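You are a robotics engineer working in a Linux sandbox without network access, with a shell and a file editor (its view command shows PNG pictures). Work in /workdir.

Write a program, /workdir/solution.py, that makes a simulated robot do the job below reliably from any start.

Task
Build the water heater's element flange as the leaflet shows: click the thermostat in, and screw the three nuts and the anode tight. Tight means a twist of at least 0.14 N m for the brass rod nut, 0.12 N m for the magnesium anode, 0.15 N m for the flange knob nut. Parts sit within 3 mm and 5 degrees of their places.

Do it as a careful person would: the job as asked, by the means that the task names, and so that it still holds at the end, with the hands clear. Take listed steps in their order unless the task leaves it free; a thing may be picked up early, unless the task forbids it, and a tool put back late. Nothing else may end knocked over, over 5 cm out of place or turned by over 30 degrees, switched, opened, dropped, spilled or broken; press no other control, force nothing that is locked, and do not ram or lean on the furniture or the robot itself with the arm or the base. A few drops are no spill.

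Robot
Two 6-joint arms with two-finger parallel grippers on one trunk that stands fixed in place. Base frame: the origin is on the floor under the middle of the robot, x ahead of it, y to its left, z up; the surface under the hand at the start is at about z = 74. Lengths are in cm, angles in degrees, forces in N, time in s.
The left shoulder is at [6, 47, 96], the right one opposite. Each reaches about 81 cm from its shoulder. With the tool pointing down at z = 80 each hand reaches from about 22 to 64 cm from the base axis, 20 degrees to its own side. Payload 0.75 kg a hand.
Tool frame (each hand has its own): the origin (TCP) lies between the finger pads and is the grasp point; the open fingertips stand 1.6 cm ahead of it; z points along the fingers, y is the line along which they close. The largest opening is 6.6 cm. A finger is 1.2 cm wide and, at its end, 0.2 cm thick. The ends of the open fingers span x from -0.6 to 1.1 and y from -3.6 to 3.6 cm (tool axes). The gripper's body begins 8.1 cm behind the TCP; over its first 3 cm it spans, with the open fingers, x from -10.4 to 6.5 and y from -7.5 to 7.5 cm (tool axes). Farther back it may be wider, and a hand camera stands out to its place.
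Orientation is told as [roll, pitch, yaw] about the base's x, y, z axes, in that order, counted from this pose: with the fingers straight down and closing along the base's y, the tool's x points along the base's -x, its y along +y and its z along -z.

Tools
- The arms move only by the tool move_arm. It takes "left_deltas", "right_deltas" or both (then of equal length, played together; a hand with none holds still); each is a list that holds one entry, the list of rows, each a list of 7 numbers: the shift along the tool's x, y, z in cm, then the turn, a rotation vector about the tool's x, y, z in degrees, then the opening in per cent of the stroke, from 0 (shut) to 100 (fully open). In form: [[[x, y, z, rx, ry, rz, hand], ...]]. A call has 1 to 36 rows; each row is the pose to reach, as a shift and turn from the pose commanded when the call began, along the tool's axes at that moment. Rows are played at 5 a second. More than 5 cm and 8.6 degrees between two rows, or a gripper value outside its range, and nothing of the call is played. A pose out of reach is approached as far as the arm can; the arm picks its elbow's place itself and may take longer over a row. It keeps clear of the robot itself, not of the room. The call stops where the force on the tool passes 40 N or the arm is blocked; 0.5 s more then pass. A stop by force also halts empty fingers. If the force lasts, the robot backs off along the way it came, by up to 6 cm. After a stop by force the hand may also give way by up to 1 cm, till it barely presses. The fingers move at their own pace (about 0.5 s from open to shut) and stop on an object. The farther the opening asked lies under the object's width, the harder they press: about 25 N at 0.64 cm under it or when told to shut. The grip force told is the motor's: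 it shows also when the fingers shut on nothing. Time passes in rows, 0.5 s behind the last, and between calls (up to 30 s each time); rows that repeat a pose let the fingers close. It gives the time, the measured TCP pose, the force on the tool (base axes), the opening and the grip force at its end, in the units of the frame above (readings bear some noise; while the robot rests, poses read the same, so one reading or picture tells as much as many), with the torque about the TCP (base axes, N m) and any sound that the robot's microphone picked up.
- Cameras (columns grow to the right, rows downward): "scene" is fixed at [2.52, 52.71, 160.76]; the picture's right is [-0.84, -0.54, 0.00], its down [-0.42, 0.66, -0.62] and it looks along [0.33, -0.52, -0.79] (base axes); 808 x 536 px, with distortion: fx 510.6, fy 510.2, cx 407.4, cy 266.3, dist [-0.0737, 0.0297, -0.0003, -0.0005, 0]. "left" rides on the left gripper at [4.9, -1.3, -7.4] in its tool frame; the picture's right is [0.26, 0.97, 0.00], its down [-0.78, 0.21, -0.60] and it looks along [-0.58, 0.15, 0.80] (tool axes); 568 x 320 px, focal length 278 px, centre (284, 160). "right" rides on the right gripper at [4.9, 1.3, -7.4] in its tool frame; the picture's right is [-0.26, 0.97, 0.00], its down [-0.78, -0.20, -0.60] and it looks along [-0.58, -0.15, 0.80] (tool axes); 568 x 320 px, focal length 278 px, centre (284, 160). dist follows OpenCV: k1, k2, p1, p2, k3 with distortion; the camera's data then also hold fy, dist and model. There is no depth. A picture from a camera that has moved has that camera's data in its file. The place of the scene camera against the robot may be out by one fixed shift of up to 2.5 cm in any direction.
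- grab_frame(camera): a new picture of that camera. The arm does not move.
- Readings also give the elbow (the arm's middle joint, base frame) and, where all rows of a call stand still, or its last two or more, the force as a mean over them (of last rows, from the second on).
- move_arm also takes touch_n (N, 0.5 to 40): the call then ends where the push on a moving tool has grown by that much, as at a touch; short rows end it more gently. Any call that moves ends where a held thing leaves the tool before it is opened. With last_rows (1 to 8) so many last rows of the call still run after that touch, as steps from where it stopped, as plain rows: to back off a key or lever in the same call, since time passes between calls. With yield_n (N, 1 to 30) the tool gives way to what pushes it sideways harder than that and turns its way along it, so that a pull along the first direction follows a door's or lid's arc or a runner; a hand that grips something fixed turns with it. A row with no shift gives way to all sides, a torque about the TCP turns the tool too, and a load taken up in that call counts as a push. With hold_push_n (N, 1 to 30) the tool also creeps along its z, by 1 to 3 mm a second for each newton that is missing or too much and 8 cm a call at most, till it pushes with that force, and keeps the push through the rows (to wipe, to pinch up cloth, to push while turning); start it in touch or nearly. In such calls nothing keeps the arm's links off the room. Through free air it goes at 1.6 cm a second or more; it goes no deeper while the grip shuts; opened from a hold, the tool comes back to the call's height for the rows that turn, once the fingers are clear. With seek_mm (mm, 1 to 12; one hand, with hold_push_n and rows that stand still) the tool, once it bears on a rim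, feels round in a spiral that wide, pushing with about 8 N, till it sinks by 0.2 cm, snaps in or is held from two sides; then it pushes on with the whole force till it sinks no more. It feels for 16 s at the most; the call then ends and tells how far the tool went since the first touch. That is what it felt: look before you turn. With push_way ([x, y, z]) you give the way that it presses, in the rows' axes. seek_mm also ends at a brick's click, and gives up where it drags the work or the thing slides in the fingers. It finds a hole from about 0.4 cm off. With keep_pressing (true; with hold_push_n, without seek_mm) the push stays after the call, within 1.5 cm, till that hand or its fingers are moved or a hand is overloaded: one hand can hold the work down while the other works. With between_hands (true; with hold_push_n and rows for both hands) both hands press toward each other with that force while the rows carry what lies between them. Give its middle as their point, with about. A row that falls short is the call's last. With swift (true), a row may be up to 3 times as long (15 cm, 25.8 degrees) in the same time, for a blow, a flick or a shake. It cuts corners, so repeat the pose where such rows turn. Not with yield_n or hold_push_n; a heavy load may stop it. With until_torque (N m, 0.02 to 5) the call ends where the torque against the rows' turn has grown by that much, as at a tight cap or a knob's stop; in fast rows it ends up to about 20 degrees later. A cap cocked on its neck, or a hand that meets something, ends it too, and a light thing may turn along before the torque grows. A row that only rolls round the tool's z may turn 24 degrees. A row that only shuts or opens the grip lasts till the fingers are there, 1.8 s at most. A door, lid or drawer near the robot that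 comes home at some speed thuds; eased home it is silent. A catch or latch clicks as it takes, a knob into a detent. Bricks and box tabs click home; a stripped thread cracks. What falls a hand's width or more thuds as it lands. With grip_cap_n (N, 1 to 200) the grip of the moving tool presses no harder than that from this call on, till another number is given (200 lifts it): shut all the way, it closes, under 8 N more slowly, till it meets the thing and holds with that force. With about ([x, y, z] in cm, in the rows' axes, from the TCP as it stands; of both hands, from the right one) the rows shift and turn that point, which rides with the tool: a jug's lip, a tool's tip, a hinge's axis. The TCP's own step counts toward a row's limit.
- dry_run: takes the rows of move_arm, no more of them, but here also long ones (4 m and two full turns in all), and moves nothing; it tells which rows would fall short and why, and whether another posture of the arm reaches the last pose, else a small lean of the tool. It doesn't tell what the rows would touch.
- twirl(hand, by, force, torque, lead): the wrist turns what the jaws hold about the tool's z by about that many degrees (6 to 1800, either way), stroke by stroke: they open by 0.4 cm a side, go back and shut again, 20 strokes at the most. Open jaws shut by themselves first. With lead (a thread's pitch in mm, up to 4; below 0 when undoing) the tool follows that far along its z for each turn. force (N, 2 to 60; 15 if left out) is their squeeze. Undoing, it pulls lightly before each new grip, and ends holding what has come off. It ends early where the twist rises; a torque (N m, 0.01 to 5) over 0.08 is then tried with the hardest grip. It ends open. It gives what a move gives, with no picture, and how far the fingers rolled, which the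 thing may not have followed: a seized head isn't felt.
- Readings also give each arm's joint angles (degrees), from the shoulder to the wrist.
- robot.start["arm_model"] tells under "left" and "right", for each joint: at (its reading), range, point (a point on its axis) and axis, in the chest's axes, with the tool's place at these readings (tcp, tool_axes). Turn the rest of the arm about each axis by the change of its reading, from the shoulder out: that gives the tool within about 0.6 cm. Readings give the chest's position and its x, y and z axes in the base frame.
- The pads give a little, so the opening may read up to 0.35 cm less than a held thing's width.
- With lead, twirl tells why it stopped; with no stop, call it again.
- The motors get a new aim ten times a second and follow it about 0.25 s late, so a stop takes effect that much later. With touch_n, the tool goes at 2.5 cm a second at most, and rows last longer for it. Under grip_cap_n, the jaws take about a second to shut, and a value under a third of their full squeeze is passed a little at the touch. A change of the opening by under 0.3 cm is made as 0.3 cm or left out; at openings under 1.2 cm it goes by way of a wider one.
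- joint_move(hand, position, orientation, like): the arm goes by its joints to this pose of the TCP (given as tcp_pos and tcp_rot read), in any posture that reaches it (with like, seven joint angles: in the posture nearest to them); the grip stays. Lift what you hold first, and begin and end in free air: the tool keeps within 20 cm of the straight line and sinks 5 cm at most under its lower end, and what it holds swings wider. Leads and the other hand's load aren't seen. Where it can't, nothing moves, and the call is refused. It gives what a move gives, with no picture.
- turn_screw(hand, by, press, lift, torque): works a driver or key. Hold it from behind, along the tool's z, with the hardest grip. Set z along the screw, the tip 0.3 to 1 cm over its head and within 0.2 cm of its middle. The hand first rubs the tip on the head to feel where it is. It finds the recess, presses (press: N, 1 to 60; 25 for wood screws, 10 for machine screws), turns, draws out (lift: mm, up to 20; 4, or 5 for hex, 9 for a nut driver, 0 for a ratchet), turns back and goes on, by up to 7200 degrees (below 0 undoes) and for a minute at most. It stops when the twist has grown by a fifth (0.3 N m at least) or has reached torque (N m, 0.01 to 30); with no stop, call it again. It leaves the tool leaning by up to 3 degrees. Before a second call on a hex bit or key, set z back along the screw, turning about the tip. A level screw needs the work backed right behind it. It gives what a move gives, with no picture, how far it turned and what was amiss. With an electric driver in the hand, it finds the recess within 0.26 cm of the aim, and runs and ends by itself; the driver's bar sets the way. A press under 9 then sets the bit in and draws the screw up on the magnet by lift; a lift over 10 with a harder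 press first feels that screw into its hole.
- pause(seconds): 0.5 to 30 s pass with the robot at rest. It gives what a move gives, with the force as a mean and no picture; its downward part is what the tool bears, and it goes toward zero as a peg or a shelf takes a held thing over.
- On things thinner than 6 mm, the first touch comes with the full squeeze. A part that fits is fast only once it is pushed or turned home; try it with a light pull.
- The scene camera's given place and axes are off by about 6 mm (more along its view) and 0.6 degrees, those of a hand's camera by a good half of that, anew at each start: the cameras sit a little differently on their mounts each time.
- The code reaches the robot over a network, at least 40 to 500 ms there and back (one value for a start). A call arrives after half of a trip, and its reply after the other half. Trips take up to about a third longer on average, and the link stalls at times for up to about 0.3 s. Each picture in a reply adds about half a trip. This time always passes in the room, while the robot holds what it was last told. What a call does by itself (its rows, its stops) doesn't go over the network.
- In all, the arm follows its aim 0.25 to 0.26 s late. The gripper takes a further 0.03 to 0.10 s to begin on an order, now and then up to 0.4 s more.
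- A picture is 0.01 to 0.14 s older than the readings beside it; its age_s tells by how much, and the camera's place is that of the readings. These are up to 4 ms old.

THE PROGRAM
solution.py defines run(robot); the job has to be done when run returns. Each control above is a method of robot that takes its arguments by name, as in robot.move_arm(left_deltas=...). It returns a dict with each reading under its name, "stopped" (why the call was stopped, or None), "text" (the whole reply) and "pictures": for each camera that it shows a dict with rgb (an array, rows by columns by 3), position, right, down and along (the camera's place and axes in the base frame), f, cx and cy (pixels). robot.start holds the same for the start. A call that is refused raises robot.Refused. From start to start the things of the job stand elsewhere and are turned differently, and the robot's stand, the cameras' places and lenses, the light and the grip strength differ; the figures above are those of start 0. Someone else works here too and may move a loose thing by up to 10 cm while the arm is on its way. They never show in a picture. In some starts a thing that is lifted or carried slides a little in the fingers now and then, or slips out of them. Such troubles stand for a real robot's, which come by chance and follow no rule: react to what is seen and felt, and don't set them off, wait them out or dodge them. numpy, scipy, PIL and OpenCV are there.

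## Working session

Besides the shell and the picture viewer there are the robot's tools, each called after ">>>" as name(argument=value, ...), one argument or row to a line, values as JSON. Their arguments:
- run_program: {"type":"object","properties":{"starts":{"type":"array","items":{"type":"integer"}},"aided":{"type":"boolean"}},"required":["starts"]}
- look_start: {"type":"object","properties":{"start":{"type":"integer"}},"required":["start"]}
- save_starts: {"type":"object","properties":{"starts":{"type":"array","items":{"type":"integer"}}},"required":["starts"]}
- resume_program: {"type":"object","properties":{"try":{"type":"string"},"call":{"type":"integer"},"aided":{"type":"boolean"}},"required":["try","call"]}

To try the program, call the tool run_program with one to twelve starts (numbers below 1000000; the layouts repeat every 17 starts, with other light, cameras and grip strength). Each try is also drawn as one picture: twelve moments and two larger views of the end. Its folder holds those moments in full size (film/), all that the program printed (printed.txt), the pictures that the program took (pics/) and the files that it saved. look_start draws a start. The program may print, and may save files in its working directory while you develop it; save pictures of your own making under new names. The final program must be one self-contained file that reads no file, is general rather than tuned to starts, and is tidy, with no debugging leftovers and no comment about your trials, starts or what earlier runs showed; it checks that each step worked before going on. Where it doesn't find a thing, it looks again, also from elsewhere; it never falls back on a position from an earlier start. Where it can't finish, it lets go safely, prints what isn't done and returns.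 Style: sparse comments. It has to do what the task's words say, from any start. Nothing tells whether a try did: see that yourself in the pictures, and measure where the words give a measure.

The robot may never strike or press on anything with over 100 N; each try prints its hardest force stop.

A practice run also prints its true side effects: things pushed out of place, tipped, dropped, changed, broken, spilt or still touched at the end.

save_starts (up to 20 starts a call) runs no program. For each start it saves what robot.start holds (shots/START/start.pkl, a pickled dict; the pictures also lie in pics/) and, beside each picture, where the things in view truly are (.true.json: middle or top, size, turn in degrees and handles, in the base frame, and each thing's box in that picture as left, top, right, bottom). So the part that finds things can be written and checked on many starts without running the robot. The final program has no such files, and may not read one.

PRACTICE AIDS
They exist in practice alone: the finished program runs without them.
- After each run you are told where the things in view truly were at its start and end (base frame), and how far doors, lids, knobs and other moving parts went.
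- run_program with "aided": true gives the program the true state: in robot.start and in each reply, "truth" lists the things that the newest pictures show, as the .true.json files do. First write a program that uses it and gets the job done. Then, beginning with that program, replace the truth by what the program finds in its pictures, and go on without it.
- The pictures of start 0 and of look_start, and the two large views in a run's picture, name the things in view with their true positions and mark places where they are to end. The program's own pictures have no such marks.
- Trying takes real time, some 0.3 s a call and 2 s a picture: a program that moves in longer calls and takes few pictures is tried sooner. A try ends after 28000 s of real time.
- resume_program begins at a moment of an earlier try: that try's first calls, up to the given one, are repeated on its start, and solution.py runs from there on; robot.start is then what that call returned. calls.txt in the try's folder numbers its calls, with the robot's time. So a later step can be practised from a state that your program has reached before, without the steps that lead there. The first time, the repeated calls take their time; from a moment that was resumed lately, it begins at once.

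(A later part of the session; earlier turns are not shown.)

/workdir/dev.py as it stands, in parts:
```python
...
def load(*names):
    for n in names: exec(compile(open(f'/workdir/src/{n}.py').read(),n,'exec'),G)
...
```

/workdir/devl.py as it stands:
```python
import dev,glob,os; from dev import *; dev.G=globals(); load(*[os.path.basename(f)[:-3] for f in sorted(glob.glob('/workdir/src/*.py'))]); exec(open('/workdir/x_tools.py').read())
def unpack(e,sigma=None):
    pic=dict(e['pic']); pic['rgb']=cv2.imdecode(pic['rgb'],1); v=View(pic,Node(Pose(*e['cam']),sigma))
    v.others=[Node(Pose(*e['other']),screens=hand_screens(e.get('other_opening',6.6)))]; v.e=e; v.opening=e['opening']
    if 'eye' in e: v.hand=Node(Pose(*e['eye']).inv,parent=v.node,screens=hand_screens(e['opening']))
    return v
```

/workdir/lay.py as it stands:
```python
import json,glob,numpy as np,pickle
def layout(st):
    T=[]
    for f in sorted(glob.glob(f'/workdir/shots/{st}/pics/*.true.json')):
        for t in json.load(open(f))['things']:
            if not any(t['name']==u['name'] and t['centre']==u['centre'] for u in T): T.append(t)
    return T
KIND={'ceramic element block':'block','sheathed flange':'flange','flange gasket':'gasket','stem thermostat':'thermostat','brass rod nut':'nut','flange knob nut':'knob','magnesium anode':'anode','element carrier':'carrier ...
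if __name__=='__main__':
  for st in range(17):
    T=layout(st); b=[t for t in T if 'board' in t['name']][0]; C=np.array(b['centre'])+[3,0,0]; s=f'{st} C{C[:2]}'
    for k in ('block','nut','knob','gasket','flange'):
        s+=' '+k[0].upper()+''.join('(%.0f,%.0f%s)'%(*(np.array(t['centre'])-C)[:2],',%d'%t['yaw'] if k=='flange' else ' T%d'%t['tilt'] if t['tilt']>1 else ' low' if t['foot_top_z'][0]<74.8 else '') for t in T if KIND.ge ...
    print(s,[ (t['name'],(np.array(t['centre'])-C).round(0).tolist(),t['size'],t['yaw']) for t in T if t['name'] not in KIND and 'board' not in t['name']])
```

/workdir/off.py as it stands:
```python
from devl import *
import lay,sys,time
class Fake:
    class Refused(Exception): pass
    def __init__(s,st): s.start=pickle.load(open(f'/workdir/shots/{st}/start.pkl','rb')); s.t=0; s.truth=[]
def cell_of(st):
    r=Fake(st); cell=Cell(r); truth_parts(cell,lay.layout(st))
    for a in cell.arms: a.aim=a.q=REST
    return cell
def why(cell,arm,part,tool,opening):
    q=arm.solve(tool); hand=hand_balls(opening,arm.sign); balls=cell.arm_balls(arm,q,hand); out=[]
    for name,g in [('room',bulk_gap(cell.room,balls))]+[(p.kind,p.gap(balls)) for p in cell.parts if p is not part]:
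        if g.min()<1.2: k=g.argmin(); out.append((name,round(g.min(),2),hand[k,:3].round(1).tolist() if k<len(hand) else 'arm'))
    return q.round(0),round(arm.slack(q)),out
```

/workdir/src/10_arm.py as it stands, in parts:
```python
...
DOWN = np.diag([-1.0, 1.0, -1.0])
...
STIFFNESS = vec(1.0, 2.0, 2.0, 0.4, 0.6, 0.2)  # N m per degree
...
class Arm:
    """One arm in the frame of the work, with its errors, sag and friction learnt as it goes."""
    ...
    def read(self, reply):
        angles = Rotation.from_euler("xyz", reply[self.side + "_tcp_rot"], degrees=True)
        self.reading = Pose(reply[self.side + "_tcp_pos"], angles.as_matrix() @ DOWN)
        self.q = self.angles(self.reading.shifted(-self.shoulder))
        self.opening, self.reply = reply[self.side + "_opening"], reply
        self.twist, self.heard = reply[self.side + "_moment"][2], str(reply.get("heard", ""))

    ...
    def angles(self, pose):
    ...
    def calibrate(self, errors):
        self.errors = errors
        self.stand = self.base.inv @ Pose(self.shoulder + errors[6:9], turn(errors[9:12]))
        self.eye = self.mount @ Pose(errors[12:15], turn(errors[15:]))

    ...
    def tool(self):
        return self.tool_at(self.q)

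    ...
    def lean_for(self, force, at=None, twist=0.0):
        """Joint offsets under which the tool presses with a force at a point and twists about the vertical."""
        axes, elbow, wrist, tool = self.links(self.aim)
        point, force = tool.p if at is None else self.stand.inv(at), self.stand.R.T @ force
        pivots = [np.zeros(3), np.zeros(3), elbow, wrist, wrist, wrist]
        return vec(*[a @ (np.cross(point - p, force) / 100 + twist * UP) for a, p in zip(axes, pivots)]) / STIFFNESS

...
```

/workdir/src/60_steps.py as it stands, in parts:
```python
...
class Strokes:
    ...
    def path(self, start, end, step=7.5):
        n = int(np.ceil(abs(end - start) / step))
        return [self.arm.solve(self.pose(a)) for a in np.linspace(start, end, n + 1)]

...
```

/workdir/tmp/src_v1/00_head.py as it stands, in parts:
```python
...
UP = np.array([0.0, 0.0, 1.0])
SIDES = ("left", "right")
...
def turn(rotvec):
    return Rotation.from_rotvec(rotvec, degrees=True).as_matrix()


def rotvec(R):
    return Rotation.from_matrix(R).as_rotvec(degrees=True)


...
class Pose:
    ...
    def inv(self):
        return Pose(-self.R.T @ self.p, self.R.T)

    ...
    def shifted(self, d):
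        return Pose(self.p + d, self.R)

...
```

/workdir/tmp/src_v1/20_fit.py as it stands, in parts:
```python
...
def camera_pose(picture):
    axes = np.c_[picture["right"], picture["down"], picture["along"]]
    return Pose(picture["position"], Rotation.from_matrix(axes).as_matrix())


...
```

View /workdir/tmp/a.png

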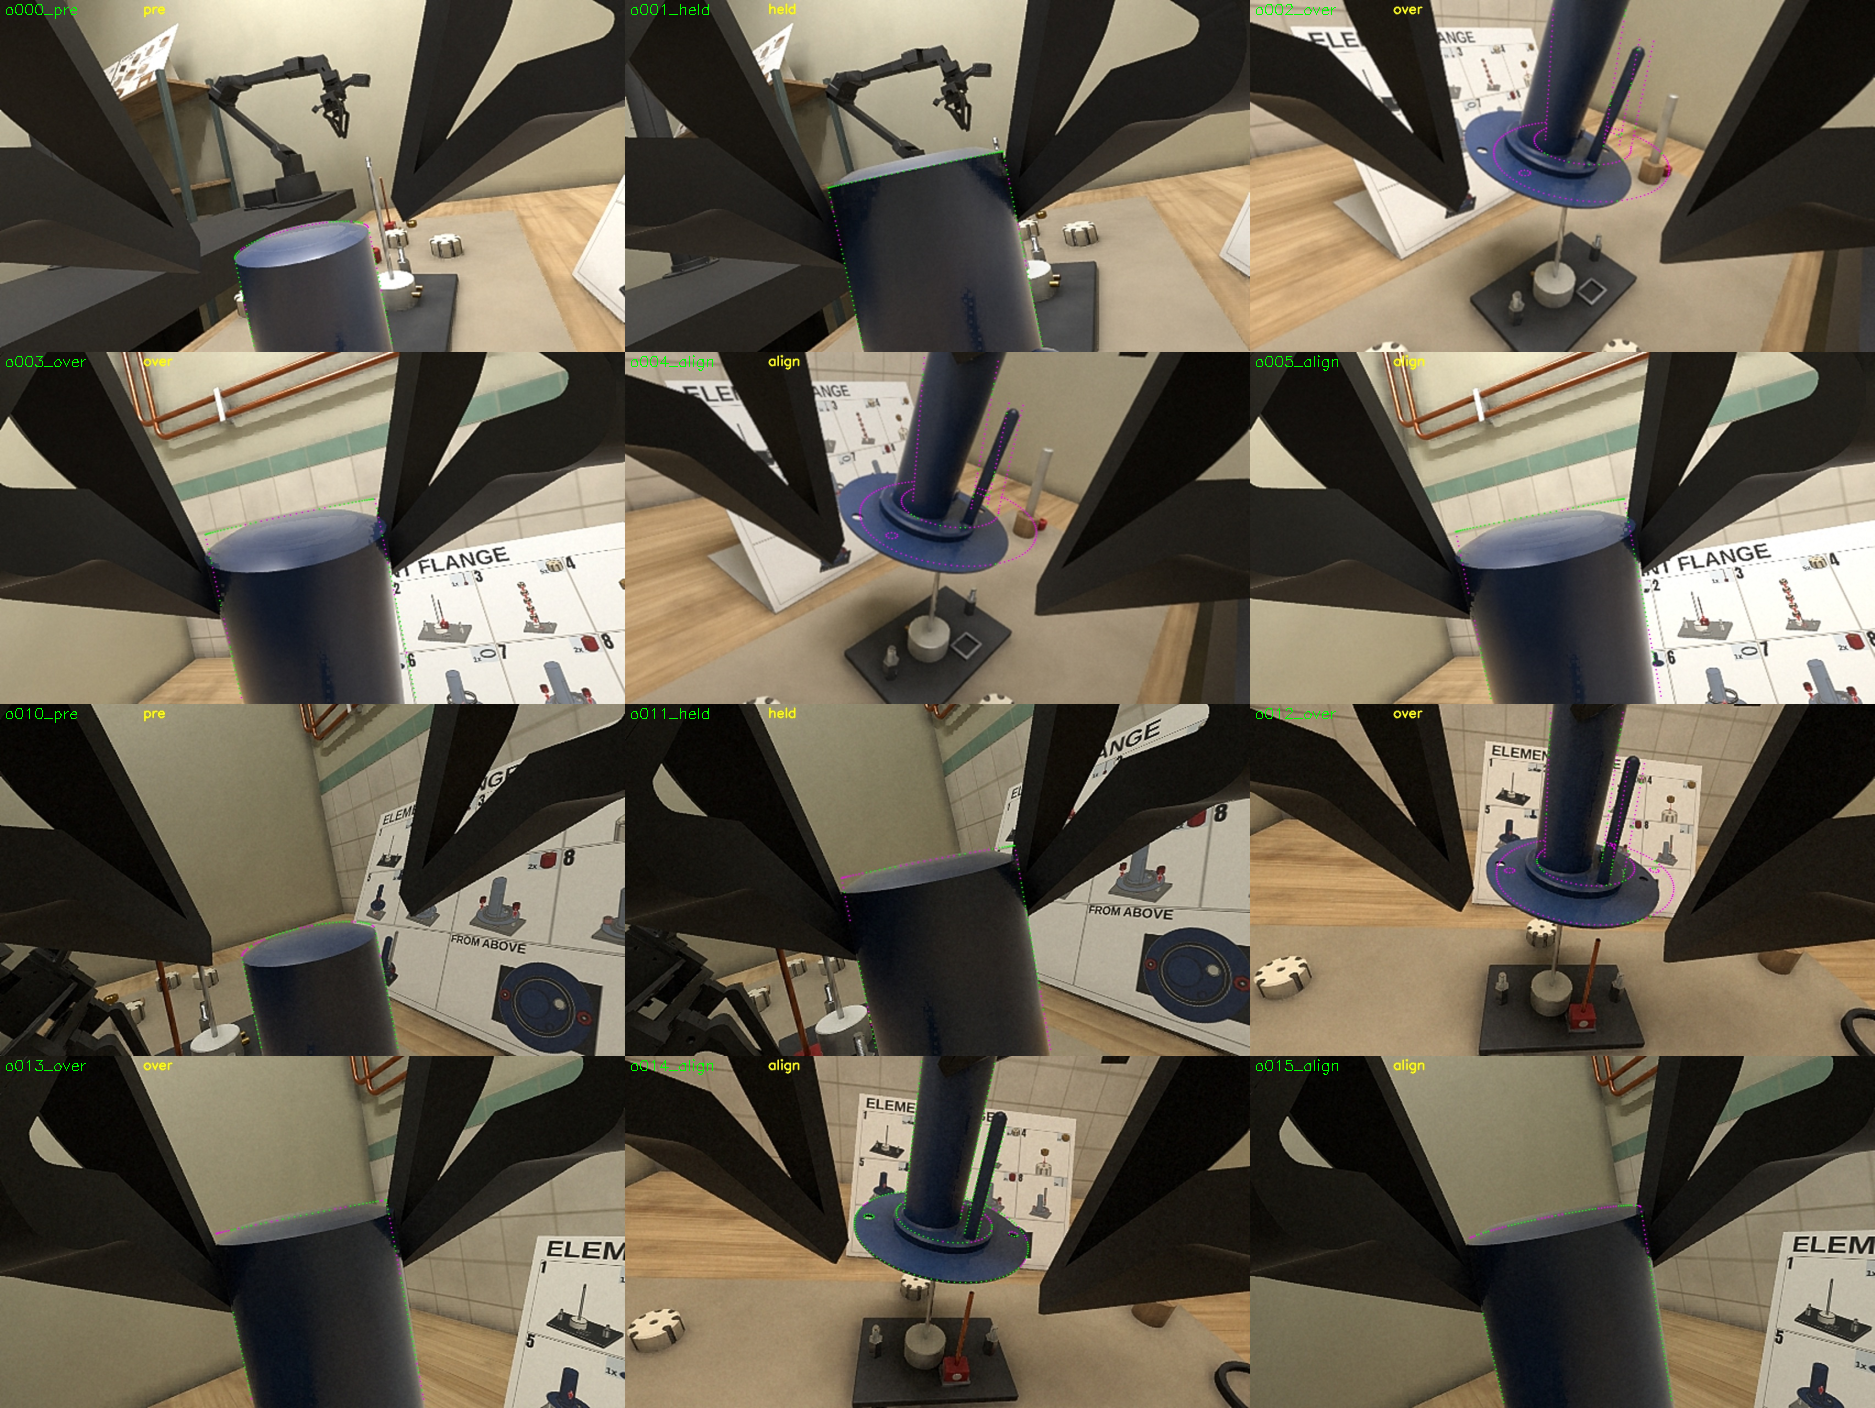

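```bash
cd /workdir; cat > lg.py <<'EOF'
import pickle,sys,numpy as np
np.set_printoptions(precision=2,suppress=True,linewidth=220)
L=pickle.load(open(f'runs/{sys.argv[1]}/log.pkl','rb')); side=sys.argv[2]; a,b=int(sys.argv[3]),int(sys.argv[4])
for n,k,kw,r in L:
    if a<=n<=b and k!='grab_frame' and (kw.get('hand')==side or side+'_deltas' in kw):
        rows=kw.get(side+'_deltas',[[[0]*7]])[0]
        extra=[l for l in r['text'].split('\n') if l.strip() and 'joints allow' not in l and not l.startswith(('left_','right_','chest','t:'))]
        print(n,k[:5],'%.0f'%r['t'],len(rows),np.array(rows[-1]),{k:v for k,v in kw.items() if k not in(side+'_deltas','push_way','hand','position','orientation')},r[side+'_tcp_pos'],r[side+'_tcp_rot'],'F',r[side+'_ft_force'],r[side+'_opening'],np.array(r[side+'_joint angles'])[[0,1,3,4,5,6]],' '.join(extra)[:150])
EOF
python lg.py 025_start12 right 22 40; python lg.py 025_start13 right 22 40
```

```text
23 move_ 41 5 [ -6.57  -6.58   9.37  -8.19   0.75 -23.92 100.  ] {} [38.67, -1.59, 81.7] [1.4, -21.5, 27.8] F [1.4, 1.3, 0.7] 6.6 [ 57.6  38.9  81.8 -14.2  40.7  38.8] 
25 move_ 47 24 [ 27.32 -34.41 -31.82  10.47  15.88  37.05 100.  ] {} [22.56, -49.8, 100.23] [0.0, -4.8, -10.0] F [3.4, 0.5, 1.7] 6.6 [ -9.6 -40.1 135.2  -0.1  80.1   0.4] 
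26 move_ 52 18 [-21.11  33.33   9.75 -37.29 -39.29 -70.59 100.  ] {} [49.17, -21.09, 91.49] [0.4, -50.4, 67.9] F [-4.5, -1.4, 0.1] 6.6 [  17.2   19.   108.3   70.4   39.6 -103.3] 
28 move_ 54 5 [ -0.41   0.28   3.35  -0.26  -0.67  -0.12 100.  ] {} [50.06, -18.27, 89.96] [0.6, -51.1, 68.1] F [-4.0, -2.0, 1.3] 6.6 [  20.3   23.6  104.7   73.3   37.5 -104.4] 
29 move_ 55 4 [  1.48   0.47   0.67  -0.43   0.61   0.87 100.  ] {} [50.05, -18.12, 88.94] [0.8, -51.3, 67.6] F [0.4, 0.2, 1.1] 6.6 [  20.5   24.8  105.2   75.9   36.8 -106.9] 
30 move_ 56 2 [0. 0. 0. 0. 0. 0. 0.] {} [50.0, -18.11, 88.9] [0.7, -51.3, 67.8] F [0.3, -1.0, 3.5] 5.2 [  20.5   24.8  105.3   76.1   36.8 -107.3] 
31 move_ 58 5 [-3.23 -0.15 -1.98  0.17 -0.73 -0.94  0.  ] {} [49.55, -18.32, 89.64] [3.4, -49.1, 66.0] F [0.5, 0.6, -11.7] 5.17 [ 20.6  23.5 104.4  69.4  38.2 -99.4] 
33 move_ 63 20 [-26.04   9.79   4.41   1.37  -1.1   -0.1    0.  ] {} [48.01, 3.8, 108.09] [-0.6, -50.1, 68.0] F [-7.9, -8.1, -9.6] 5.15 [ 45.4  33.8  50.   21.8  50.4 -29.2] 
37 move_ 70 8 [ 0.81 -0.08  0.72 -2.64  4.51 -0.3   0.  ] {} [48.6, 4.11, 105.9] [1.7, -45.0, 68.3] F [8.2, 7.8, -3.5] 5.15 [ 44.9  40.3  40.2  21.   59.3 -28.3] 
38 move_ 72 7 [-0.99  0.01 -0.57  0.    0.    0.    0.  ] {} [49.32, 4.63, 101.17] [4.0, -40.2, 66.9] F [-4.9, -4.7, -8.6] 5.15 [ 44.8  47.2  34.3  20.2  63.1 -27.1] stops so far: 1, the hardest at 40 N stopped in row 7 (right hand): the force on the tool passed its limit at 40 N (the readings are from after the st
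23 move_ 48 7 [ -7.27  11.61   7.01   8.91 -14.34  35.99 100.  ] {} [23.44, 3.63, 87.63] [-1.3, -20.4, 8.5] F [-1.3, -7.1, -0.2] 6.6 [ 78.2  37.1  72.4 -21.4  66.   77.9] 
25 move_ 52 13 [ -5.44 -10.05   8.83 -21.35 -24.49 -34.13 100.  ] {} [32.94, -5.29, 80.7] [-2.6, -44.4, 49.9] F [1.1, 4.2, -4.0] 6.6 [  61.4   27.7  118.2 -130.9   14.   140. ] 
27 move_ 55 12 [ -2.1    2.67   2.2    7.52  25.39  12.29 100.  ] {} [33.09, -1.31, 81.24] [-1.4, -20.2, 34.1] F [-2.1, -4.3, 0.3] 6.6 [ 63.5  35.8  88.3 -17.3  40.1  41.4] 
29 move_ 60 20 [ 27.21 -35.08 -29.78   8.96  14.42  42.53 100.  ] {} [22.53, -49.71, 100.48] [0.3, -5.5, -9.6] F [2.3, 0.3, 1.8] 6.6 [ -9.7 -40.8 135.    0.3  80.3  -0.2] 
30 move_ 66 24 [ -21.43   32.38   10.46  -66.9   -22.18 -126.16  100.  ] {} [49.65, -21.85, 91.82] [-2.2, -51.0, 132.3] F [-6.8, -1.3, 0.0] 6.6 [  13.8   47.3   57.3   45.3   99.5 -119.6] 
32 move_ 69 5 [ -0.2   -0.05   3.19   0.46   0.06  -0.04 100.  ] {} [48.26, -19.91, 89.45] [-1.4, -51.2, 131.6] F [5.8, 1.2, -1.2] 6.6 [  16.2   47.3   62.1   45.7   94.9 -121.1] 
33 move_ 70 3 [  0.65   0.09   0.8    0.04  -0.16   0.09 100.  ] {} [48.12, -19.69, 88.91] [-2.2, -51.0, 132.3] F [3.9, 1.0, 0.0] 6.6 [  16.4   47.3   63.1   45.8   93.7 -122. ] 
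34 move_ 71 2 [0. 0. 0. 0. 0. 0. 0.] {} [48.1, -19.67, 88.92] [-2.5, -51.4, 132.4] F [6.5, 0.4, 4.6] 5.31 [  16.3   47.3   63.3   46.2   93.7 -122.3] 
35 move_ 73 5 [-2.67 -0.26 -2.54  0.36  0.17 -0.18  0.  ] {} [48.03, -19.88, 90.17] [1.4, -51.6, 129.1] F [1.8, 0.6, -9.8] 5.31 [  16.3   47.    61.5   45.8   96.4 -118.8] 
37 move_ 81 29 [-26.54 -11.98   5.6   78.18   1.22  60.3    0.  ] {} [43.16, 3.32, 108.62] [-3.7, -51.7, 33.9] F [-5.4, -6.7, -8.8] 5.15 [ 61.3  26.5  62.  -33.3  49.5  41.4] 
```

```bash
cd /workdir; cat > an10.py <<'EOF'
from off import *
r=Fake(0); rows=[]
for run in ['025_start13','025_start5','025_start12','025_start15','025_start0','025_start7','023_start0']:
    L=pickle.load(open(f'runs/{run}/log.pkl','rb'))
    for side in SIDES:
        arm=Arm(r,side); cmd=None; way=np.zeros(6); qc=None
        for n,k,kw,rep in L:
            if k=='joint_move' and kw['hand']==side:
                cmd=Pose(kw['position'],Rotation.from_euler('xyz',kw['orientation'],degrees=True).as_matrix()@DOWN); qc=arm.angles(cmd.shifted(-arm.shoulder))
            elif k=='move_arm' and side+'_deltas' in kw:
                if rep['stopped'] or 'hold_push_n' in kw: cmd=None
                if cmd is None: continue
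                q0=qc; ext=np.zeros(6)
                for row in kw[side+'_deltas'][0]:
                    p=cmd@Pose(row[:3],turn(row[3:6])); q=arm.angles(p.shifted(-arm.shoulder)); d=q-qc; qc=q
                    ext=np.where(d*ext<-1e-6,0,ext)+d
                cmd=p; arm.read(rep); arm.aim=arm.q; arm.calibrate(np.zeros(18))
                load=4.95<arm.opening<5.45
                tau=arm.lean_for(-UP,arm.tool([0.3,0,1]))*STIFFNESS
                rows.append((run,side,n,load,arm.q.copy(),arm.q-qc,ext.copy(),tau,arm.opening))
for x in rows:
    if x[3]: print(x[0],x[2],'dq',x[5],'run',x[6].round(0),'tau',x[7])
pickle.dump(rows,open('tmp/sag.pkl','wb'))
for run,side in sorted({x[:2] for x in rows}):
    X=[x for x in rows if x[:2]==(run,side) and not x[3] and x[8]>6.4]; out=''
    for j in range(6):
        Y=[x for x in X if abs(x[6][j])>2.5]
        if len(Y)<5: continue
        A=np.array([[1,-np.sign(x[6][j])] for x in Y]); b=np.array([x[5][j] for x in Y]); c=np.linalg.lstsq(A,b,rcond=None)[0]
        out+=' | j%d %.2f f%.2f ±%.2f'%(j,*c,np.std(b-A@c))
    print(run,side,len(X),out)
EOF
python an10.py
```

```text
025_start13 34 dq [-0.12  1.04 -0.08 -0.31  0.3   0.12] run [0. 0. 0. 0. 0. 0.] tau [ 0.    0.48  0.22 -0.14 -0.08  0.  ]
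025_start13 35 dq [ 0.13  3.27  0.7  -0.98 -0.3   0.25] run [-0. -3. -3.  0.  3.  3.] tau [ 0.    0.48  0.22 -0.14 -0.08 -0.  ]
025_start13 37 dq [-0.12  0.82  1.89  1.02  0.54  0.11] run [ -3.   9.  -3. -82. -53. 160.] tau [0.   0.62 0.44 0.09 0.12 0.  ]
025_start13 41 dq [-0.37  2.55  0.28  0.88  0.82 -0.04] run [ 1. -2.  4. -2. -3.  3.] tau [0.   0.63 0.44 0.09 0.11 0.  ]
025_start13 42 dq [ 0.02  2.17  0.31  0.66  0.39 -0.36] run [ 0. -1.  6. -2. -5.  3.] tau [0.   0.63 0.44 0.09 0.12 0.  ]
025_start13 43 dq [ 0.04  2.49  0.08  0.79  0.49 -0.11] run [ 0. -1.  6. -2. -5.  3.] tau [0.   0.63 0.44 0.09 0.12 0.  ]
025_start13 46 dq [-0.17  2.03  0.68  0.93  0.63  0.09] run [ 1. -1.  5. -2. -4.  3.] tau [0.   0.62 0.44 0.09 0.11 0.  ]
025_start13 47 dq [ 0.13  1.78  0.42  1.01  0.77 -0.08] run [ 0. -1.  6. -2. -5.  3.] tau [0.   0.62 0.44 0.09 0.11 0.  ]
025_start13 48 dq [0.03 1.74 0.69 0.87 0.58 0.08] run [ 0. -1.  6. -2. -5.  3.] tau [0.   0.63 0.44 0.09 0.12 0.  ]
025_start13 51 dq [ 0.18  2.1   0.28  0.92  0.87 -0.01] run [ 0. -1.  6. -2. -5.  3.] tau [0.   0.62 0.44 0.09 0.11 0.  ]
025_start13 52 dq [0.18 2.29 0.29 0.87 0.93 0.03] run [ 0. -1.  6. -2. -5.  3.] tau [0.   0.62 0.44 0.09 0.11 0.  ]
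025_start13 55 dq [0.16 2.24 0.85 0.88 0.62 0.11] run [ 0.  0.  4. -2. -3.  3.] tau [0.   0.62 0.44 0.09 0.11 0.  ]
025_start13 58 dq [0.26 0.95 0.76 0.12 0.39 0.7 ] run [-2.  8.  2.  7. -3. -3.] tau [0.   0.63 0.41 0.07 0.1  0.  ]
025_start13 62 dq [-0.1   0.94  0.4   0.71  0.66 -0.33] run [ 0.  2.  3. -2. -3.  2.] tau [0.   0.63 0.41 0.06 0.1  0.  ]
025_start13 63 dq [ 0.02  0.97  0.49  0.54  0.49 -0.14] run [ 0.  1.  3. -2. -4.  2.] tau [0.   0.63 0.41 0.06 0.1  0.  ]
025_start13 66 dq [ 0.04  1.41 -0.15  0.36  0.26  0.09] run [ 0.  2.  3. -2. -3.  2.] tau [0.   0.63 0.42 0.05 0.11 0.  ]
025_start13 67 dq [ 0.02  1.23  0.17  0.52  0.13 -0.23] run [ 0.  1.  3. -2. -4.  2.] tau [0.   0.63 0.42 0.05 0.11 0.  ]
025_start13 68 dq [ 0.22  1.35  0.03  0.56  0.41 -0.14] run [ 0.  1.  3. -2. -4.  2.] tau [0.   0.63 0.42 0.05 0.11 0.  ]
025_start13 71 dq [ 0.18  1.24 -0.33  0.13  0.7   0.86] run [ 0.  2.  3. -2. -3.  2.] tau [0.   0.63 0.42 0.05 0.11 0.  ]
025_start13 72 dq [0.23 1.09 0.11 0.05 0.12 0.46] run [ 0.  1.  3. -2. -4.  2.] tau [0.   0.63 0.42 0.05 0.11 0.  ]
025_start13 73 dq [0.21 0.95 0.32 0.21 0.09 0.26] run [ 0.  1.  3. -2. -4.  2.] tau [0.   0.63 0.42 0.05 0.11 0.  ]
025_start13 76 dq [-0.07 -0.6  -0.13 -0.2  -0.34  0.62] run [ 0.  1.  2. -2. -3.  3.] tau [0.   0.63 0.42 0.05 0.12 0.  ]
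025_start5 57 dq [ 0.05  0.29  0.1  -0.03 -0.05 -0.05] run [0. 0. 0. 0. 0. 0.] tau [ 0.    0.52  0.34 -0.09 -0.06 -0.  ]
025_start5 58 dq [-0.06  2.92  1.3  -0.61 -0.22 -0.12] run [ 0. -4. -2. -6.  1.  8.] tau [ 0.    0.51  0.34 -0.1  -0.04 -0.  ]
025_start5 62 dq [-0.04  0.96  1.92 -0.16  0.53 -0.2 ] run [ 25.  17. -54. -47.  -6.  -0.] tau [ 0.    0.66  0.45 -0.07  0.14 -0.  ]
025_start5 67 dq [-0.03  3.07  0.48 -0.19  0.7  -0.2 ] run [-0. -2.  5.  2. -4. -2.] tau [ 0.    0.66  0.45 -0.07  0.13 -0.  ]
025_start5 68 dq [-0.04  2.24  0.21 -0.41  0.83  0.14] run [-1. -1.  7.  3. -5. -4.] tau [ 0.    0.66  0.45 -0.07  0.14 -0.  ]
025_start5 69 dq [ 0.    2.35  0.58 -0.22  0.74 -0.1 ] run [-1. -1.  7.  3. -5. -4.] tau [ 0.    0.66  0.45 -0.07  0.14 -0.  ]
025_start5 72 dq [ 0.13  3.64  0.17 -0.86  0.82  0.41] run [-1. -3.  7.  2. -5. -2.] tau [ 0.    0.66  0.43 -0.08  0.13 -0.  ]
025_start5 73 dq [ 0.15  6.    0.05 -0.91  0.76  0.41] run [-1. -4. 11.  2. -7. -4.] tau [ 0.    0.67  0.43 -0.08  0.12 -0.  ]
025_start5 74 dq [ 0.33  3.36 -3.53 -1.08  3.16  1.85] run [-1. -4.  8.  1. -5. -3.] tau [ 0.    0.66  0.4  -0.07  0.14 -0.  ]
025_start12 30 dq [ 0.04  0.57 -0.25 -0.26 -0.03 -0.04] run [0. 0. 0. 0. 0. 0.] tau [ 0.    0.52  0.34 -0.09 -0.05 -0.  ]
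025_start12 31 dq [-0.14  2.87  1.2  -0.82 -0.17  0.27] run [ 0. -4. -2. -6.  2.  8.] tau [ 0.    0.51  0.34 -0.09 -0.03 -0.  ]
025_start12 33 dq [ 0.15  1.06  1.85 -0.73  0.52  0.5 ] run [ 25.  17. -55. -48.  -6.  70.] tau [ 0.    0.66  0.45 -0.06  0.14  0.  ]
025_start12 37 dq [ 0.11  2.75  0.79 -0.94  0.42  0.49] run [ 0. -2.  8.  1. -5. -2.] tau [ 0.    0.67  0.43 -0.06  0.13 -0.  ]
025_start15 30 dq [ 0.06  0.28  0.03 -0.59 -0.07  0.35] run [0. 0. 0. 0. 0. 0.] tau [ 0.    0.51  0.33 -0.09 -0.04  0.  ]
025_start15 31 dq [-0.04  2.95  1.29 -0.21 -0.15 -0.64] run [-0. -4. -2. -6.  1.  8.] tau [ 0.    0.51  0.33 -0.1  -0.03  0.  ]
025_start15 33 dq [-0.    1.25  1.13 -0.25  1.1  -0.01] run [ 24.  17. -54. -45.  -6.  68.] tau [ 0.    0.66  0.44 -0.06  0.14  0.  ]
025_start15 37 dq [ 0.15  3.52  0.63 -0.92  0.66  0.5 ] run [ 0. -2.  5.  3. -4. -4.] tau [ 0.    0.66  0.44 -0.06  0.13  0.  ]
025_start15 38 dq [ 0.12  2.16  0.54 -1.09  0.79  0.56] run [ 0. -2.  8.  2. -5. -3.] tau [ 0.    0.66  0.44 -0.06  0.14  0.  ]
025_start15 39 dq [ 0.12  2.49  0.75 -0.78  0.54  0.33] run [ 0. -2.  8.  2. -5. -3.] tau [ 0.    0.66  0.44 -0.06  0.14  0.  ]
025_start15 42 dq [ 0.09  3.02  1.18 -0.62  0.28  0.45] run [ 0. -2.  6.  2. -4. -2.] tau [ 0.    0.66  0.44 -0.06  0.13  0.  ]
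025_start15 43 dq [ 0.09  2.46  1.35 -0.62  0.13  0.44] run [ 0. -2.  9.  2. -6. -3.] tau [ 0.    0.66  0.44 -0.06  0.13  0.  ]
025_start15 44 dq [ 0.04  2.67  0.3  -0.66  0.94  0.39] run [ 0. -2.  8.  2. -6. -3.] tau [ 0.    0.66  0.44 -0.06  0.13  0.  ]
025_start15 47 dq [ 0.12  4.58  0.36 -1.05  0.76  0.37] run [ 0. -5. 11.  2. -7. -3.] tau [ 0.    0.67  0.42 -0.05  0.12  0.  ]
025_start15 48 dq [ 0.37  5.62 -9.91 -1.58  6.74  2.6 ] run [ 0. -6. 15.  1. -9. -3.] tau [ 0.    0.66  0.4  -0.05  0.13  0.  ]
023_start0 left 0 
025_start0 left 10  | j0 0.05 f0.02 ±0.27 | j1 0.54 f0.34 ±0.25 | j2 0.57 f0.34 ±0.32 | j3 -0.03 f0.23 ±0.22 | j4 -0.01 f0.29 ±0.23 | j5 0.09 f0.16 ±0.33
025_start0 right 9  | j0 -0.10 f-0.03 ±0.43 | j1 0.53 f0.33 ±0.47 | j2 0.42 f0.47 ±0.36 | j3 0.18 f0.15 ±0.05 | j4 0.03 f0.00 ±0.28 | j5 -0.17 f0.03 ±0.41
025_start12 left 9  | j0 0.05 f0.02 ±0.22 | j1 0.65 f0.22 ±0.44 | j2 0.42 f0.27 ±0.27 | j3 -0.00 f0.29 ±0.08 | j4 0.02 f0.30 ±0.22 | j5 -0.03 f-0.03 ±0.28
025_start12 right 9  | j0 0.09 f0.12 ±0.25 | j1 0.41 f0.01 ±0.13 | j2 0.46 f0.46 ±0.21 | j3 0.01 f0.29 ±0.32 | j4 -0.05 f0.27 ±0.15 | j5 -0.05 f0.15 ±0.36
025_start13 left 13  | j0 0.09 f0.11 ±0.18 | j1 0.52 f0.23 ±0.36 | j2 0.35 f0.43 ±0.29 | j3 0.39 f0.54 ±0.45 | j4 0.05 f0.19 ±0.33 | j5 -0.14 f0.17 ±0.51
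025_start13 right 11  | j0 0.16 f0.16 ±0.18 | j1 0.68 f0.28 ±0.33 | j2 0.35 f0.37 ±0.38 | j3 0.00 f0.28 ±0.14 | j4 -0.11 f0.30 ±0.19 | j5 -0.04 f0.23 ±0.31
025_start15 left 9  | j0 0.02 f0.04 ±0.14 | j1 0.65 f0.18 ±0.48 | j2 0.43 f0.27 ±0.20 | j3 0.06 f0.11 ±0.09 | j4 0.03 f0.12 ±0.10 | j5 -0.05 f0.06 ±0.15
025_start15 right 9  | j0 0.03 f0.03 ±0.13 | j1 0.39 f0.24 ±0.04 | j2 0.57 f0.45 ±0.13 | j3 0.05 f0.29 ±0.20 | j4 0.01 f0.08 ±0.17 | j5 -0.01 f0.06 ±0.24
025_start5 left 9  | j0 0.14 f0.04 ±0.10 | j1 0.55 f0.34 ±0.46 | j2 0.45 f0.41 ±0.14 | j3 0.09 f0.39 ±0.30 | j4 0.01 f0.21 ±0.17 | j5 -0.01 f0.17 ±0.33
025_start5 right 10  | j0 -0.01 f-0.02 ±0.14 | j1 0.40 f0.22 ±0.14 | j2 0.59 f0.51 ±0.25 | j3 0.05 f0.14 ±0.28 | j4 -0.08 f0.18 ±0.22 | j5 0.06 f0.00 ±0.28
025_start7 left 8  | j0 0.07 f0.05 ±0.05 | j1 0.54 f0.23 ±0.51 | j2 0.60 f0.33 ±0.08 | j3 0.05 f0.27 ±0.19 | j4 -0.08 f0.20 ±0.16 | j5 -0.05 f0.21 ±0.18
025_start7 right 8  | j0 0.08 f0.04 ±0.19 | j1 0.38 f-0.15 ±0.17 | j2 0.49 f0.16 ±0.21 | j3 0.14 f0.10 ±0.13 | j4 0.01 f0.14 ±0.25 | j5 -0.06 f0.11 ±0.11
```

```bash
cd /workdir; python lg.py 025_start5 right 58 80 | cut -c1-260; python lg.py 025_start15 right 31 50| cut -c1-260; python - <<'EOF'
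import pickle,numpy as np
np.set_printoptions(precision=2,suppress=True,linewidth=220)
for x in pickle.load(open('/workdir/tmp/sag.pkl','rb')):
    if x[3] and x[0] in('025_start5','025_start15'): print(x[0],x[2],'q',x[4],'cmd',x[4]-x[5])
EOF
```

```text
58 move_ 94 5 [-3.45 -0.1  -2.08  0.14 -1.   -1.03  0.  ] {} [50.35, -19.41, 90.49] [3.0, -51.4, 64.2] F [1.1, 1.1, -11.8] 5.19 [  18.8   22.6  105.4   73.3   38.2 -102.7] 
62 move_ 106 20 [-25.57  11.32   5.55  -1.83  -0.76  -0.58   0.  ] {} [48.21, 3.2, 108.81] [1.5, -52.3, 67.3] F [-7.2, -5.7, -8.5] 5.14 [ 44.1  32.3  52.2  26.3  49.2 -32.8] 
67 move_ 113 4 [ 0.81 -0.01  0.09  0.32 -0.82  1.39  0.  ] {} [48.49, 3.28, 106.77] [3.5, -52.3, 64.7] F [8.5, 8.7, -3.9] 5.14 [ 44.   32.6  55.7  27.9  45.8 -33.6] 
68 move_ 115 7 [-1.05 -0.01 -0.46  0.    0.    0.    0.  ] {} [48.56, 3.35, 108.98] [3.0, -53.1, 64.9] F [3.8, 4.0, -4.0] 5.14 [ 44.   32.6  51.8  26.6  48.3 -31.6] 
69 move_ 117 7 [-0.11  0.15  0.03  0.    0.    0.    0.  ] {} [48.39, 3.53, 108.68] [3.2, -52.8, 64.9] F [5.5, 5.5, -3.9] 5.14 [ 44.2  32.9  51.9  26.4  48.3 -31.4] 
72 move_ 120 9 [-0.38  0.08 -0.62 -3.28  3.21 -3.05  0.  ] {} [48.5, 3.48, 108.12] [2.9, -48.6, 69.4] F [11.6, 11.7, -2.4] 5.14 [ 43.4  37.5  42.7  26.1  58.1 -32.8] 
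73 move_ 122 7 [-0.52  0.07 -0.22  0.    0.    0.    0.  ] {} [48.87, 4.0, 106.04] [4.2, -46.6, 68.4] F [23.3, 22.6, -2.3] 5.14 [ 43.6  40.8  39.7  25.5  59.7 -31.7] 
74 move_ 123 8 [-2.61  0.09 -1.71  0.    0.    0.    0.  ] {} [48.03, 3.69, 114.1] [2.5, -49.9, 69.4] F [-3.8, -3.3, -7.8] 5.14 [ 43.9  45.8  15.7  22.5  73.6 -24.1] right hand out of reach, approached as far as the arm can: row 2 (row 2: the arm is stretched;
77 move_ 125 7 [ 1.76 -0.01  1.32  0.    0.    0.    0.  ] {} [49.22, 4.64, 105.0] [5.6, -43.5, 67.5] F [-0.3, -1.4, -6.0] 5.14 [ 43.9  47.7  27.5  23.2  67.5 -27.6] stops so far: 1, the hardest at 40 N stopped in row 5 (right hand): the force on the tool pass
31 move_ 64 5 [-2.89 -0.91 -2.35  0.86 -0.09 -0.8   0.  ] {} [48.74, -17.66, 88.88] [-7.2, -46.6, 84.2] F [1.7, 1.4, -10.4] 5.17 [  21.5   24.6  102.9   64.9   40.1 -107.4] 
33 move_ 69 19 [-26.96   3.51   3.78   4.16  -0.28   0.89   0.  ] {} [47.81, 3.86, 107.07] [-12.3, -46.4, 84.3] F [-7.0, -7.7, -9.3] 5.15 [ 45.8  35.1  48.3  20.   52.8 -38.9] 
37 move_ 76 4 [ 0.74  0.27 -0.05 -0.53 -0.98 -1.56  0.  ] {} [47.89, 3.79, 104.33] [-12.5, -45.7, 85.7] F [8.2, 7.7, -5.6] 5.15 [ 45.5  35.1  53.2  22.1  49.2 -43. ] 
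38 move_ 78 7 [-1.27 -0.35 -0.71  0.    0.    0.    0.  ] {} [47.98, 3.85, 107.37] [-13.9, -46.6, 86.6] F [3.6, 4.5, -4.1] 5.15 [ 45.6  35.2  47.9  20.6  52.8 -40.9] 
39 move_ 80 7 [-0.04  0.06  0.17  0.    0.    0.    0.  ] {} [48.0, 4.11, 106.82] [-13.5, -46.5, 86.4] F [5.6, 6.7, -3.9] 5.15 [ 45.7  35.8  47.8  20.7  52.6 -40.9] 
42 move_ 83 7 [-0.21  0.11 -0.79 -0.22  0.87 -1.51  0.  ] {} [47.76, 3.78, 106.62] [-13.6, -44.9, 87.3] F [9.3, 9.6, -4.5] 5.15 [ 45.7  35.7  47.5  20.1  54.4 -41.5] 
43 move_ 85 7 [-0.26 -0.15 -0.13  0.    0.    0.    0.  ] {} [47.82, 3.77, 107.47] [-14.1, -45.3, 87.6] F [8.1, 8.3, -3.6] 5.15 [ 45.7  35.8  46.1  19.9  55.2 -41.1] 
44 move_ 87 7 [ 0.16 -0.01  0.18  0.    0.    0.    0.  ] {} [47.89, 3.78, 107.6] [-14.3, -45.3, 88.0] F [6.4, 5.7, -3.8] 5.15 [ 45.6  36.   45.6  20.1  55.4 -41.4] 
47 move_ 91 12 [-0.32 -0.32 -0.05 -1.94  3.43  1.45  0.  ] {} [48.53, 4.13, 105.7] [-9.2, -40.6, 84.1] F [16.3, 15.7, -2.3] 5.15 [ 45.5  44.   32.1  17.5  66.2 -36.8] 
48 move_ 92 7 [-0.68 -0.07 -0.5   0.    0.    0.    0.  ] {} [47.79, 3.95, 111.19] [-11.4, -43.0, 85.5] F [-3.1, -2.8, -6.7] 5.15 [ 45.9  47.7  15.   16.4  76.1 -33.1] right hand out of reach, approached as far as the arm can: row 1 (row 1: joint 3 at its end 
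49 move_ 94 7 [2.7  0.33 2.57 0.   0.   0.   0.  ] {} [48.34, 4.34, 100.83] [-6.5, -37.1, 82.9] F [-4.7, -4.0, -7.7] 5.13 [ 45.8  46.   36.1  17.4  64.5 -37.7] stops so far: 1, the hardest at 40 N stopped in row 5 (right hand): the force on the tool passed its
025_start5 57 q [  18.79   23.95  106.39   80.12   36.92 -110.22] cmd [  18.74   23.67  106.29   80.14   36.96 -110.17]
025_start5 58 q [  18.78   22.63  105.39   73.43   38.19 -102.74] cmd [  18.84   19.71  104.09   74.03   38.41 -102.63]
025_start5 62 q [ 44.06  32.29  52.29  26.43  49.04 -32.9 ] cmd [ 44.1   31.33  50.37  26.59  48.51 -32.69]
025_start5 67 q [ 43.92  32.59  55.73  28.12  45.69 -33.79] cmd [ 43.95  29.52  55.25  28.31  45.   -33.59]
025_start5 68 q [ 43.98  32.65  51.81  26.6   48.24 -31.59] cmd [ 44.01  30.41  51.6   27.02  47.42 -31.73]
025_start5 69 q [ 44.21  32.85  51.89  26.53  48.25 -31.48] cmd [ 44.21  30.49  51.31  26.75  47.51 -31.38]
025_start5 72 q [ 43.4   37.52  42.62  26.13  58.09 -32.75] cmd [ 43.28  33.88  42.45  26.99  57.27 -33.16]
025_start5 73 q [ 43.56  40.71  39.96  25.49  59.5  -31.71] cmd [ 43.41  34.71  39.91  26.4   58.74 -32.12]
025_start5 74 q [ 43.92  45.66  16.02  22.59  73.41 -24.11] cmd [ 43.59  42.3   19.56  23.67  70.26 -25.97]
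025_start15 30 q [  21.61   25.85  103.92   71.03   38.6  -114.2 ] cmd [  21.55   25.57  103.88   71.62   38.67 -114.55]
025_start15 31 q [  21.47   24.64  102.96   65.11   40.01 -107.54] cmd [  21.51   21.69  101.67   65.33   40.16 -106.91]
025_start15 33 q [ 45.81  35.    48.58  20.13  52.65 -39.04] cmd [ 45.82  33.75  47.45  20.38  51.55 -39.03]
025_start15 37 q [ 45.51  35.16  53.24  22.18  49.15 -42.98] cmd [ 45.36  31.64  52.61  23.1   48.49 -43.48]
025_start15 38 q [ 45.55  35.12  48.04  20.75  52.74 -40.97] cmd [ 45.43  32.97  47.51  21.84  51.95 -41.53]
025_start15 39 q [ 45.68  35.78  47.87  20.91  52.51 -41.01] cmd [ 45.56  33.29  47.11  21.7   51.97 -41.34]
025_start15 42 q [ 45.68  35.69  47.67  20.18  54.2  -41.48] cmd [ 45.6   32.67  46.49  20.8   53.91 -41.93]
025_start15 43 q [ 45.64  35.68  46.3   19.97  54.99 -41.11] cmd [ 45.56  33.22  44.95  20.59  54.86 -41.54]
025_start15 44 q [ 45.56  35.92  45.64  20.07  55.41 -41.38] cmd [ 45.52  33.25  45.34  20.73  54.47 -41.77]
025_start15 47 q [ 45.49  44.05  31.99  17.55  66.22 -36.8 ] cmd [ 45.37  39.47  31.63  18.6   65.46 -37.17]
025_start15 48 q [ 45.87  47.26  15.97  16.45  75.56 -33.23] cmd [ 45.49  41.64  25.88  18.03  68.82 -35.83]
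```

```bash
cd /workdir; ls runs/025_start0/pics | head -12; cat > an11.py <<'EOF'
from off import *
for run,side in (('025_start0','left'),('025_start13','right'),('025_start7','left')):
    L=pickle.load(open(f'runs/{run}/log.pkl','rb')); last=None; M0=None; out=[]
    files=sorted(glob.glob(f'runs/{run}/pics/*_{side}.json'))
    for n,k,kw,rep in L:
        if side+'_tcp_pos' in rep: last=(n,rep)
        f=f'runs/{run}/pics/{n:03d}_{side}.json'
        if k=='grab_frame' and kw['camera']==side and os.path.exists(f):
            r=last[1]; read=Pose(r[side+'_tcp_pos'],Rotation.from_euler('xyz',r[side+'_tcp_rot'],degrees=True).as_matrix()@DOWN)
            j=json.load(open(f)); M=read.inv@camera_pose(j); out.append(np.r_[n-last[0],M.p,rotvec(M.R)])
    out=np.array(out); print(run,list(rep.keys())[:6] if 0 else '',len(out)); print(out[:14]); print('mean',out.mean(0),'sd',out.std(0))
    st=pickle.load(open(f'shots/{run.split("start")[1]}/start.pkl','rb')); read=Pose(st[side+'_tcp_pos'],Rotation.from_euler('xyz',st[side+'_tcp_rot'],degrees=True).as_matrix()@DOWN); M=read.inv@camera_pose(st['pictures'][side]); print('start',M.p,rotvec(M.R))
print([ (k,list(rep.keys())) for n,k,kw,rep in L if k=='grab_frame'][0])
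EOF
python an11.py
```

```text
000_left.json
000_left.png
000_right.json
000_right.png
000_scene.json
000_scene.png
001_scene.json
001_scene.png
011_left.json
011_left.png
013_left.json
013_left.png
025_start0  3
[[  1.    -0.04  16.65 -14.05  -3.04 -27.1  106.46]
 [  1.   -21.33 -23.18   0.68 -59.9   11.31  -4.59]
 [  1.   -18.71 -14.14   5.65 -83.77  -2.36 -19.52]]
mean [  1.   -13.36  -6.89  -2.57 -48.9   -6.05  27.45] sd [ 0.    9.48 17.05  8.37 33.86 15.9  56.2 ]
start [ 4.96 -1.37 -7.41] [-31.11 -23.94  72.36]
025_start13  7
[[   1.      8.69   -3.62  -24.08  -17.01  -16.68   93.18]
 [   1.    -27.06    8.52   31.38  -82.11   91.32 -109.18]
 [   1.    -13.28    6.22   22.74   73.7   -88.06  130.74]
 [   2.      3.89    2.74   -8.51  -18.63  -36.68  103.75]
 [   2.    -10.23    7.19   -8.05    2.61  -67.32  114.87]
 [   2.     32.2   -16.59  -27.75  -50.13    1.03   77.3 ]
 [   2.      4.62    1.33   -7.54  -24.57  -31.74  101.72]]
mean [  1.57  -0.17   0.83  -3.12 -16.59 -21.16  73.2 ] sd [ 0.49 17.57  8.07 20.63 44.73 53.62 76.04]
start [ 4.82  1.3  -7.48] [-25.68 -33.27 100.77]
025_start7  3
[[  1.     0.16  16.16 -12.98  -4.41 -27.6  104.88]
 [  1.   -21.53 -22.56   1.45 -61.25  12.88  -3.55]
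 [  1.    19.15  20.52   5.4  -24.79 -29.19  76.95]]
mean [  1.    -0.74   4.71  -2.05 -30.15 -14.63  59.42] sd [ 0.   16.62 19.36  7.9  23.51 19.47 45.97]
start [ 4.75 -1.21 -7.36] [-31.23 -24.05  72.45]
('grab_frame', ['stopped', 'text', 'taken', 'truth'])
```

```bash
cd /workdir; head -20 runs/025_start0/calls.txt | cut -c1-150; ls runs/025_start0/pics/*.json | head -30 | tr '\n' ' '; cat runs/025_start0/pics/011_left.json
```

```text
1 0.2 s grab_frame
2 1.2 s joint_move
3 2.7 s move_arm
4 3.5 s joint_move
5 4.7 s move_arm
6 8.0 s move_arm
7 11.1 s move_arm
8 14.2 s move_arm
9 14.4 s grab_frame
10 17.0 s move_arm
11 17.2 s grab_frame
12 21.3 s move_arm
13 21.5 s grab_frame
14 27.3 s move_arm
15 27.4 s grab_frame
16 31.2 s move_arm
17 31.4 s grab_frame
18 35.5 s move_arm
19 35.7 s grab_frame
20 40.9 s move_arm
runs/025_start0/pics/000_left.json runs/025_start0/pics/000_right.json runs/025_start0/pics/000_scene.json runs/025_start0/pics/001_scene.json runs/025_start0/pics/011_left.json runs/025_start0/pics/013_left.json runs/025_start0/pics/016_left.json runs/025_start0/pics/019_left.json runs/025_start0/pics/021_left.json runs/025_start0/pics/024_left.json runs/025_start0/pics/028_right.json runs/025_start0/pics/031_right.json runs/025_start0/pics/033_right.json runs/025_start0/pics/036_right.json runs/025_start0/pics/042_left.json runs/025_start0/pics/048_left.json runs/025_start0/pics/052_left.json runs/025_start0/pics/053_right.json runs/025_start0/pics/058_left.json runs/025_start0/pics/059_right.json runs/025_start0/pics/063_left.json runs/025_start0/pics/064_right.json runs/025_start0/pics/069_left.json runs/025_start0/pics/070_right.json runs/025_start0/pics/072_left.json runs/025_start0/pics/073_right.json runs/025_start0/pics/085_scene.json runs/025_start0/pics/087_scene.json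 runs/025_start0/pics/089_scene.json runs/025_start0/pics/092_scene.json {"position": [21.29, 17.84, 101.29], "right": [0.4991, 0.8663, -0.0202], "down": [0.6562, -0.3626, 0.6618], "along": [0.5659, -0.3436, -0.7494], "f": 277.5, "cx": 284.0, "cy": 160.0, "age_s": 0.099}
```

```bash
cd /workdir; sed -i "s|f=f'runs/{run}/pics/{n:03d}_{side}.json'|f=files.pop(1) if k=='grab_frame' and kw['camera']==side else ''|" an11.py; python an11.py
```

```text
025_start0  13
[[  1.     4.84  -1.4   -7.36 -31.13 -24.05  72.34]
 [  1.     4.95  -1.39  -7.43 -31.13 -24.    72.35]
 [  1.     4.78  -1.4   -7.35 -31.19 -24.07  72.36]
 [  1.     4.9   -1.41  -7.38 -31.18 -23.94  72.38]
 [  1.     4.9   -1.44  -7.4  -31.12 -24.02  72.36]
 [  1.     4.73  -1.29  -7.4  -31.24 -23.97  72.43]
 [  1.     4.77  -1.28  -7.29 -31.21 -24.    72.4 ]
 [  1.     4.76  -1.31  -7.3  -31.25 -23.97  72.39]
 [  1.     4.87  -1.42  -7.36 -31.08 -24.    72.39]
 [  1.     4.85  -1.43  -7.38 -31.11 -23.98  72.36]
 [  1.     4.86  -1.39  -7.41 -31.11 -23.99  72.36]
 [  1.     4.85  -1.42  -7.35 -31.12 -23.95  72.36]
 [  1.     4.86  -1.42  -7.37 -31.23 -24.03  72.37]]
mean [  1.     4.84  -1.38  -7.36 -31.16 -24.    72.37] sd [0.   0.06 0.05 0.04 0.06 0.04 0.02]
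start [ 4.96 -1.37 -7.41] [-31.11 -23.94  72.36]
025_start13  32
[[  1.     4.81   1.28  -7.47 -25.8  -33.32 100.79]
 [  1.     4.8    1.31  -7.45 -25.68 -33.29 100.84]
 [  1.     4.76   1.26  -7.43 -25.72 -33.25 100.86]
 [  1.     4.78   1.32  -7.45 -25.71 -33.39 100.83]
 [  1.     4.76   1.21  -7.44 -25.71 -33.39 100.79]
 [  1.     4.79   1.23  -7.43 -25.73 -33.37 100.77]
 [  2.     4.78   1.31  -7.42 -25.79 -33.27 100.85]
 [  2.     4.77   1.27  -7.4  -25.73 -33.32 100.84]
 [  2.     4.76   1.32  -7.41 -25.66 -33.31 100.85]
 [  2.     4.79   1.29  -7.45 -25.7  -33.26 100.86]
 [  2.     4.76   1.29  -7.41 -25.65 -33.28 100.87]
 [  2.     4.78   1.3   -7.4  -25.7  -33.24 100.83]
 [  2.     4.76   1.3   -7.42 -25.69 -33.38 100.84]
 [  2.     4.75   1.29  -7.44 -25.79 -33.31 100.84]]
mean [  1.75   4.78   1.27  -7.43 -25.74 -33.34 100.83] sd [0.43 0.02 0.03 0.02 0.05 0.06 0.03]
start [ 4.82  1.3  -7.48] [-25.68 -33.27 100.77]
025_start7  9
[[  1.     4.85  -1.15  -7.37 -31.2  -23.93  72.51]
 [  1.     4.79  -1.18  -7.31 -31.19 -23.98  72.48]
 [  1.     4.94  -1.19  -7.4  -31.13 -23.9   72.47]
 [  1.     4.82  -1.17  -7.35 -31.24 -23.97  72.46]
 [  1.     4.87  -1.13  -7.36 -31.18 -24.    72.46]
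 [  1.     4.85  -1.13  -7.36 -31.13 -24.01  72.51]
 [  1.     4.83  -1.17  -7.33 -31.29 -23.96  72.44]
 [  1.     4.85  -1.15  -7.34 -31.2  -23.94  72.5 ]
 [  1.     4.83  -1.12  -7.34 -31.17 -24.04  72.5 ]]
mean [  1.     4.85  -1.15  -7.35 -31.19 -23.97  72.48] sd [0.   0.04 0.02 0.02 0.05 0.04 0.02]
start [ 4.75 -1.21 -7.36] [-31.23 -24.05  72.45]
('grab_frame', ['stopped', 'text', 'taken', 'truth'])
```

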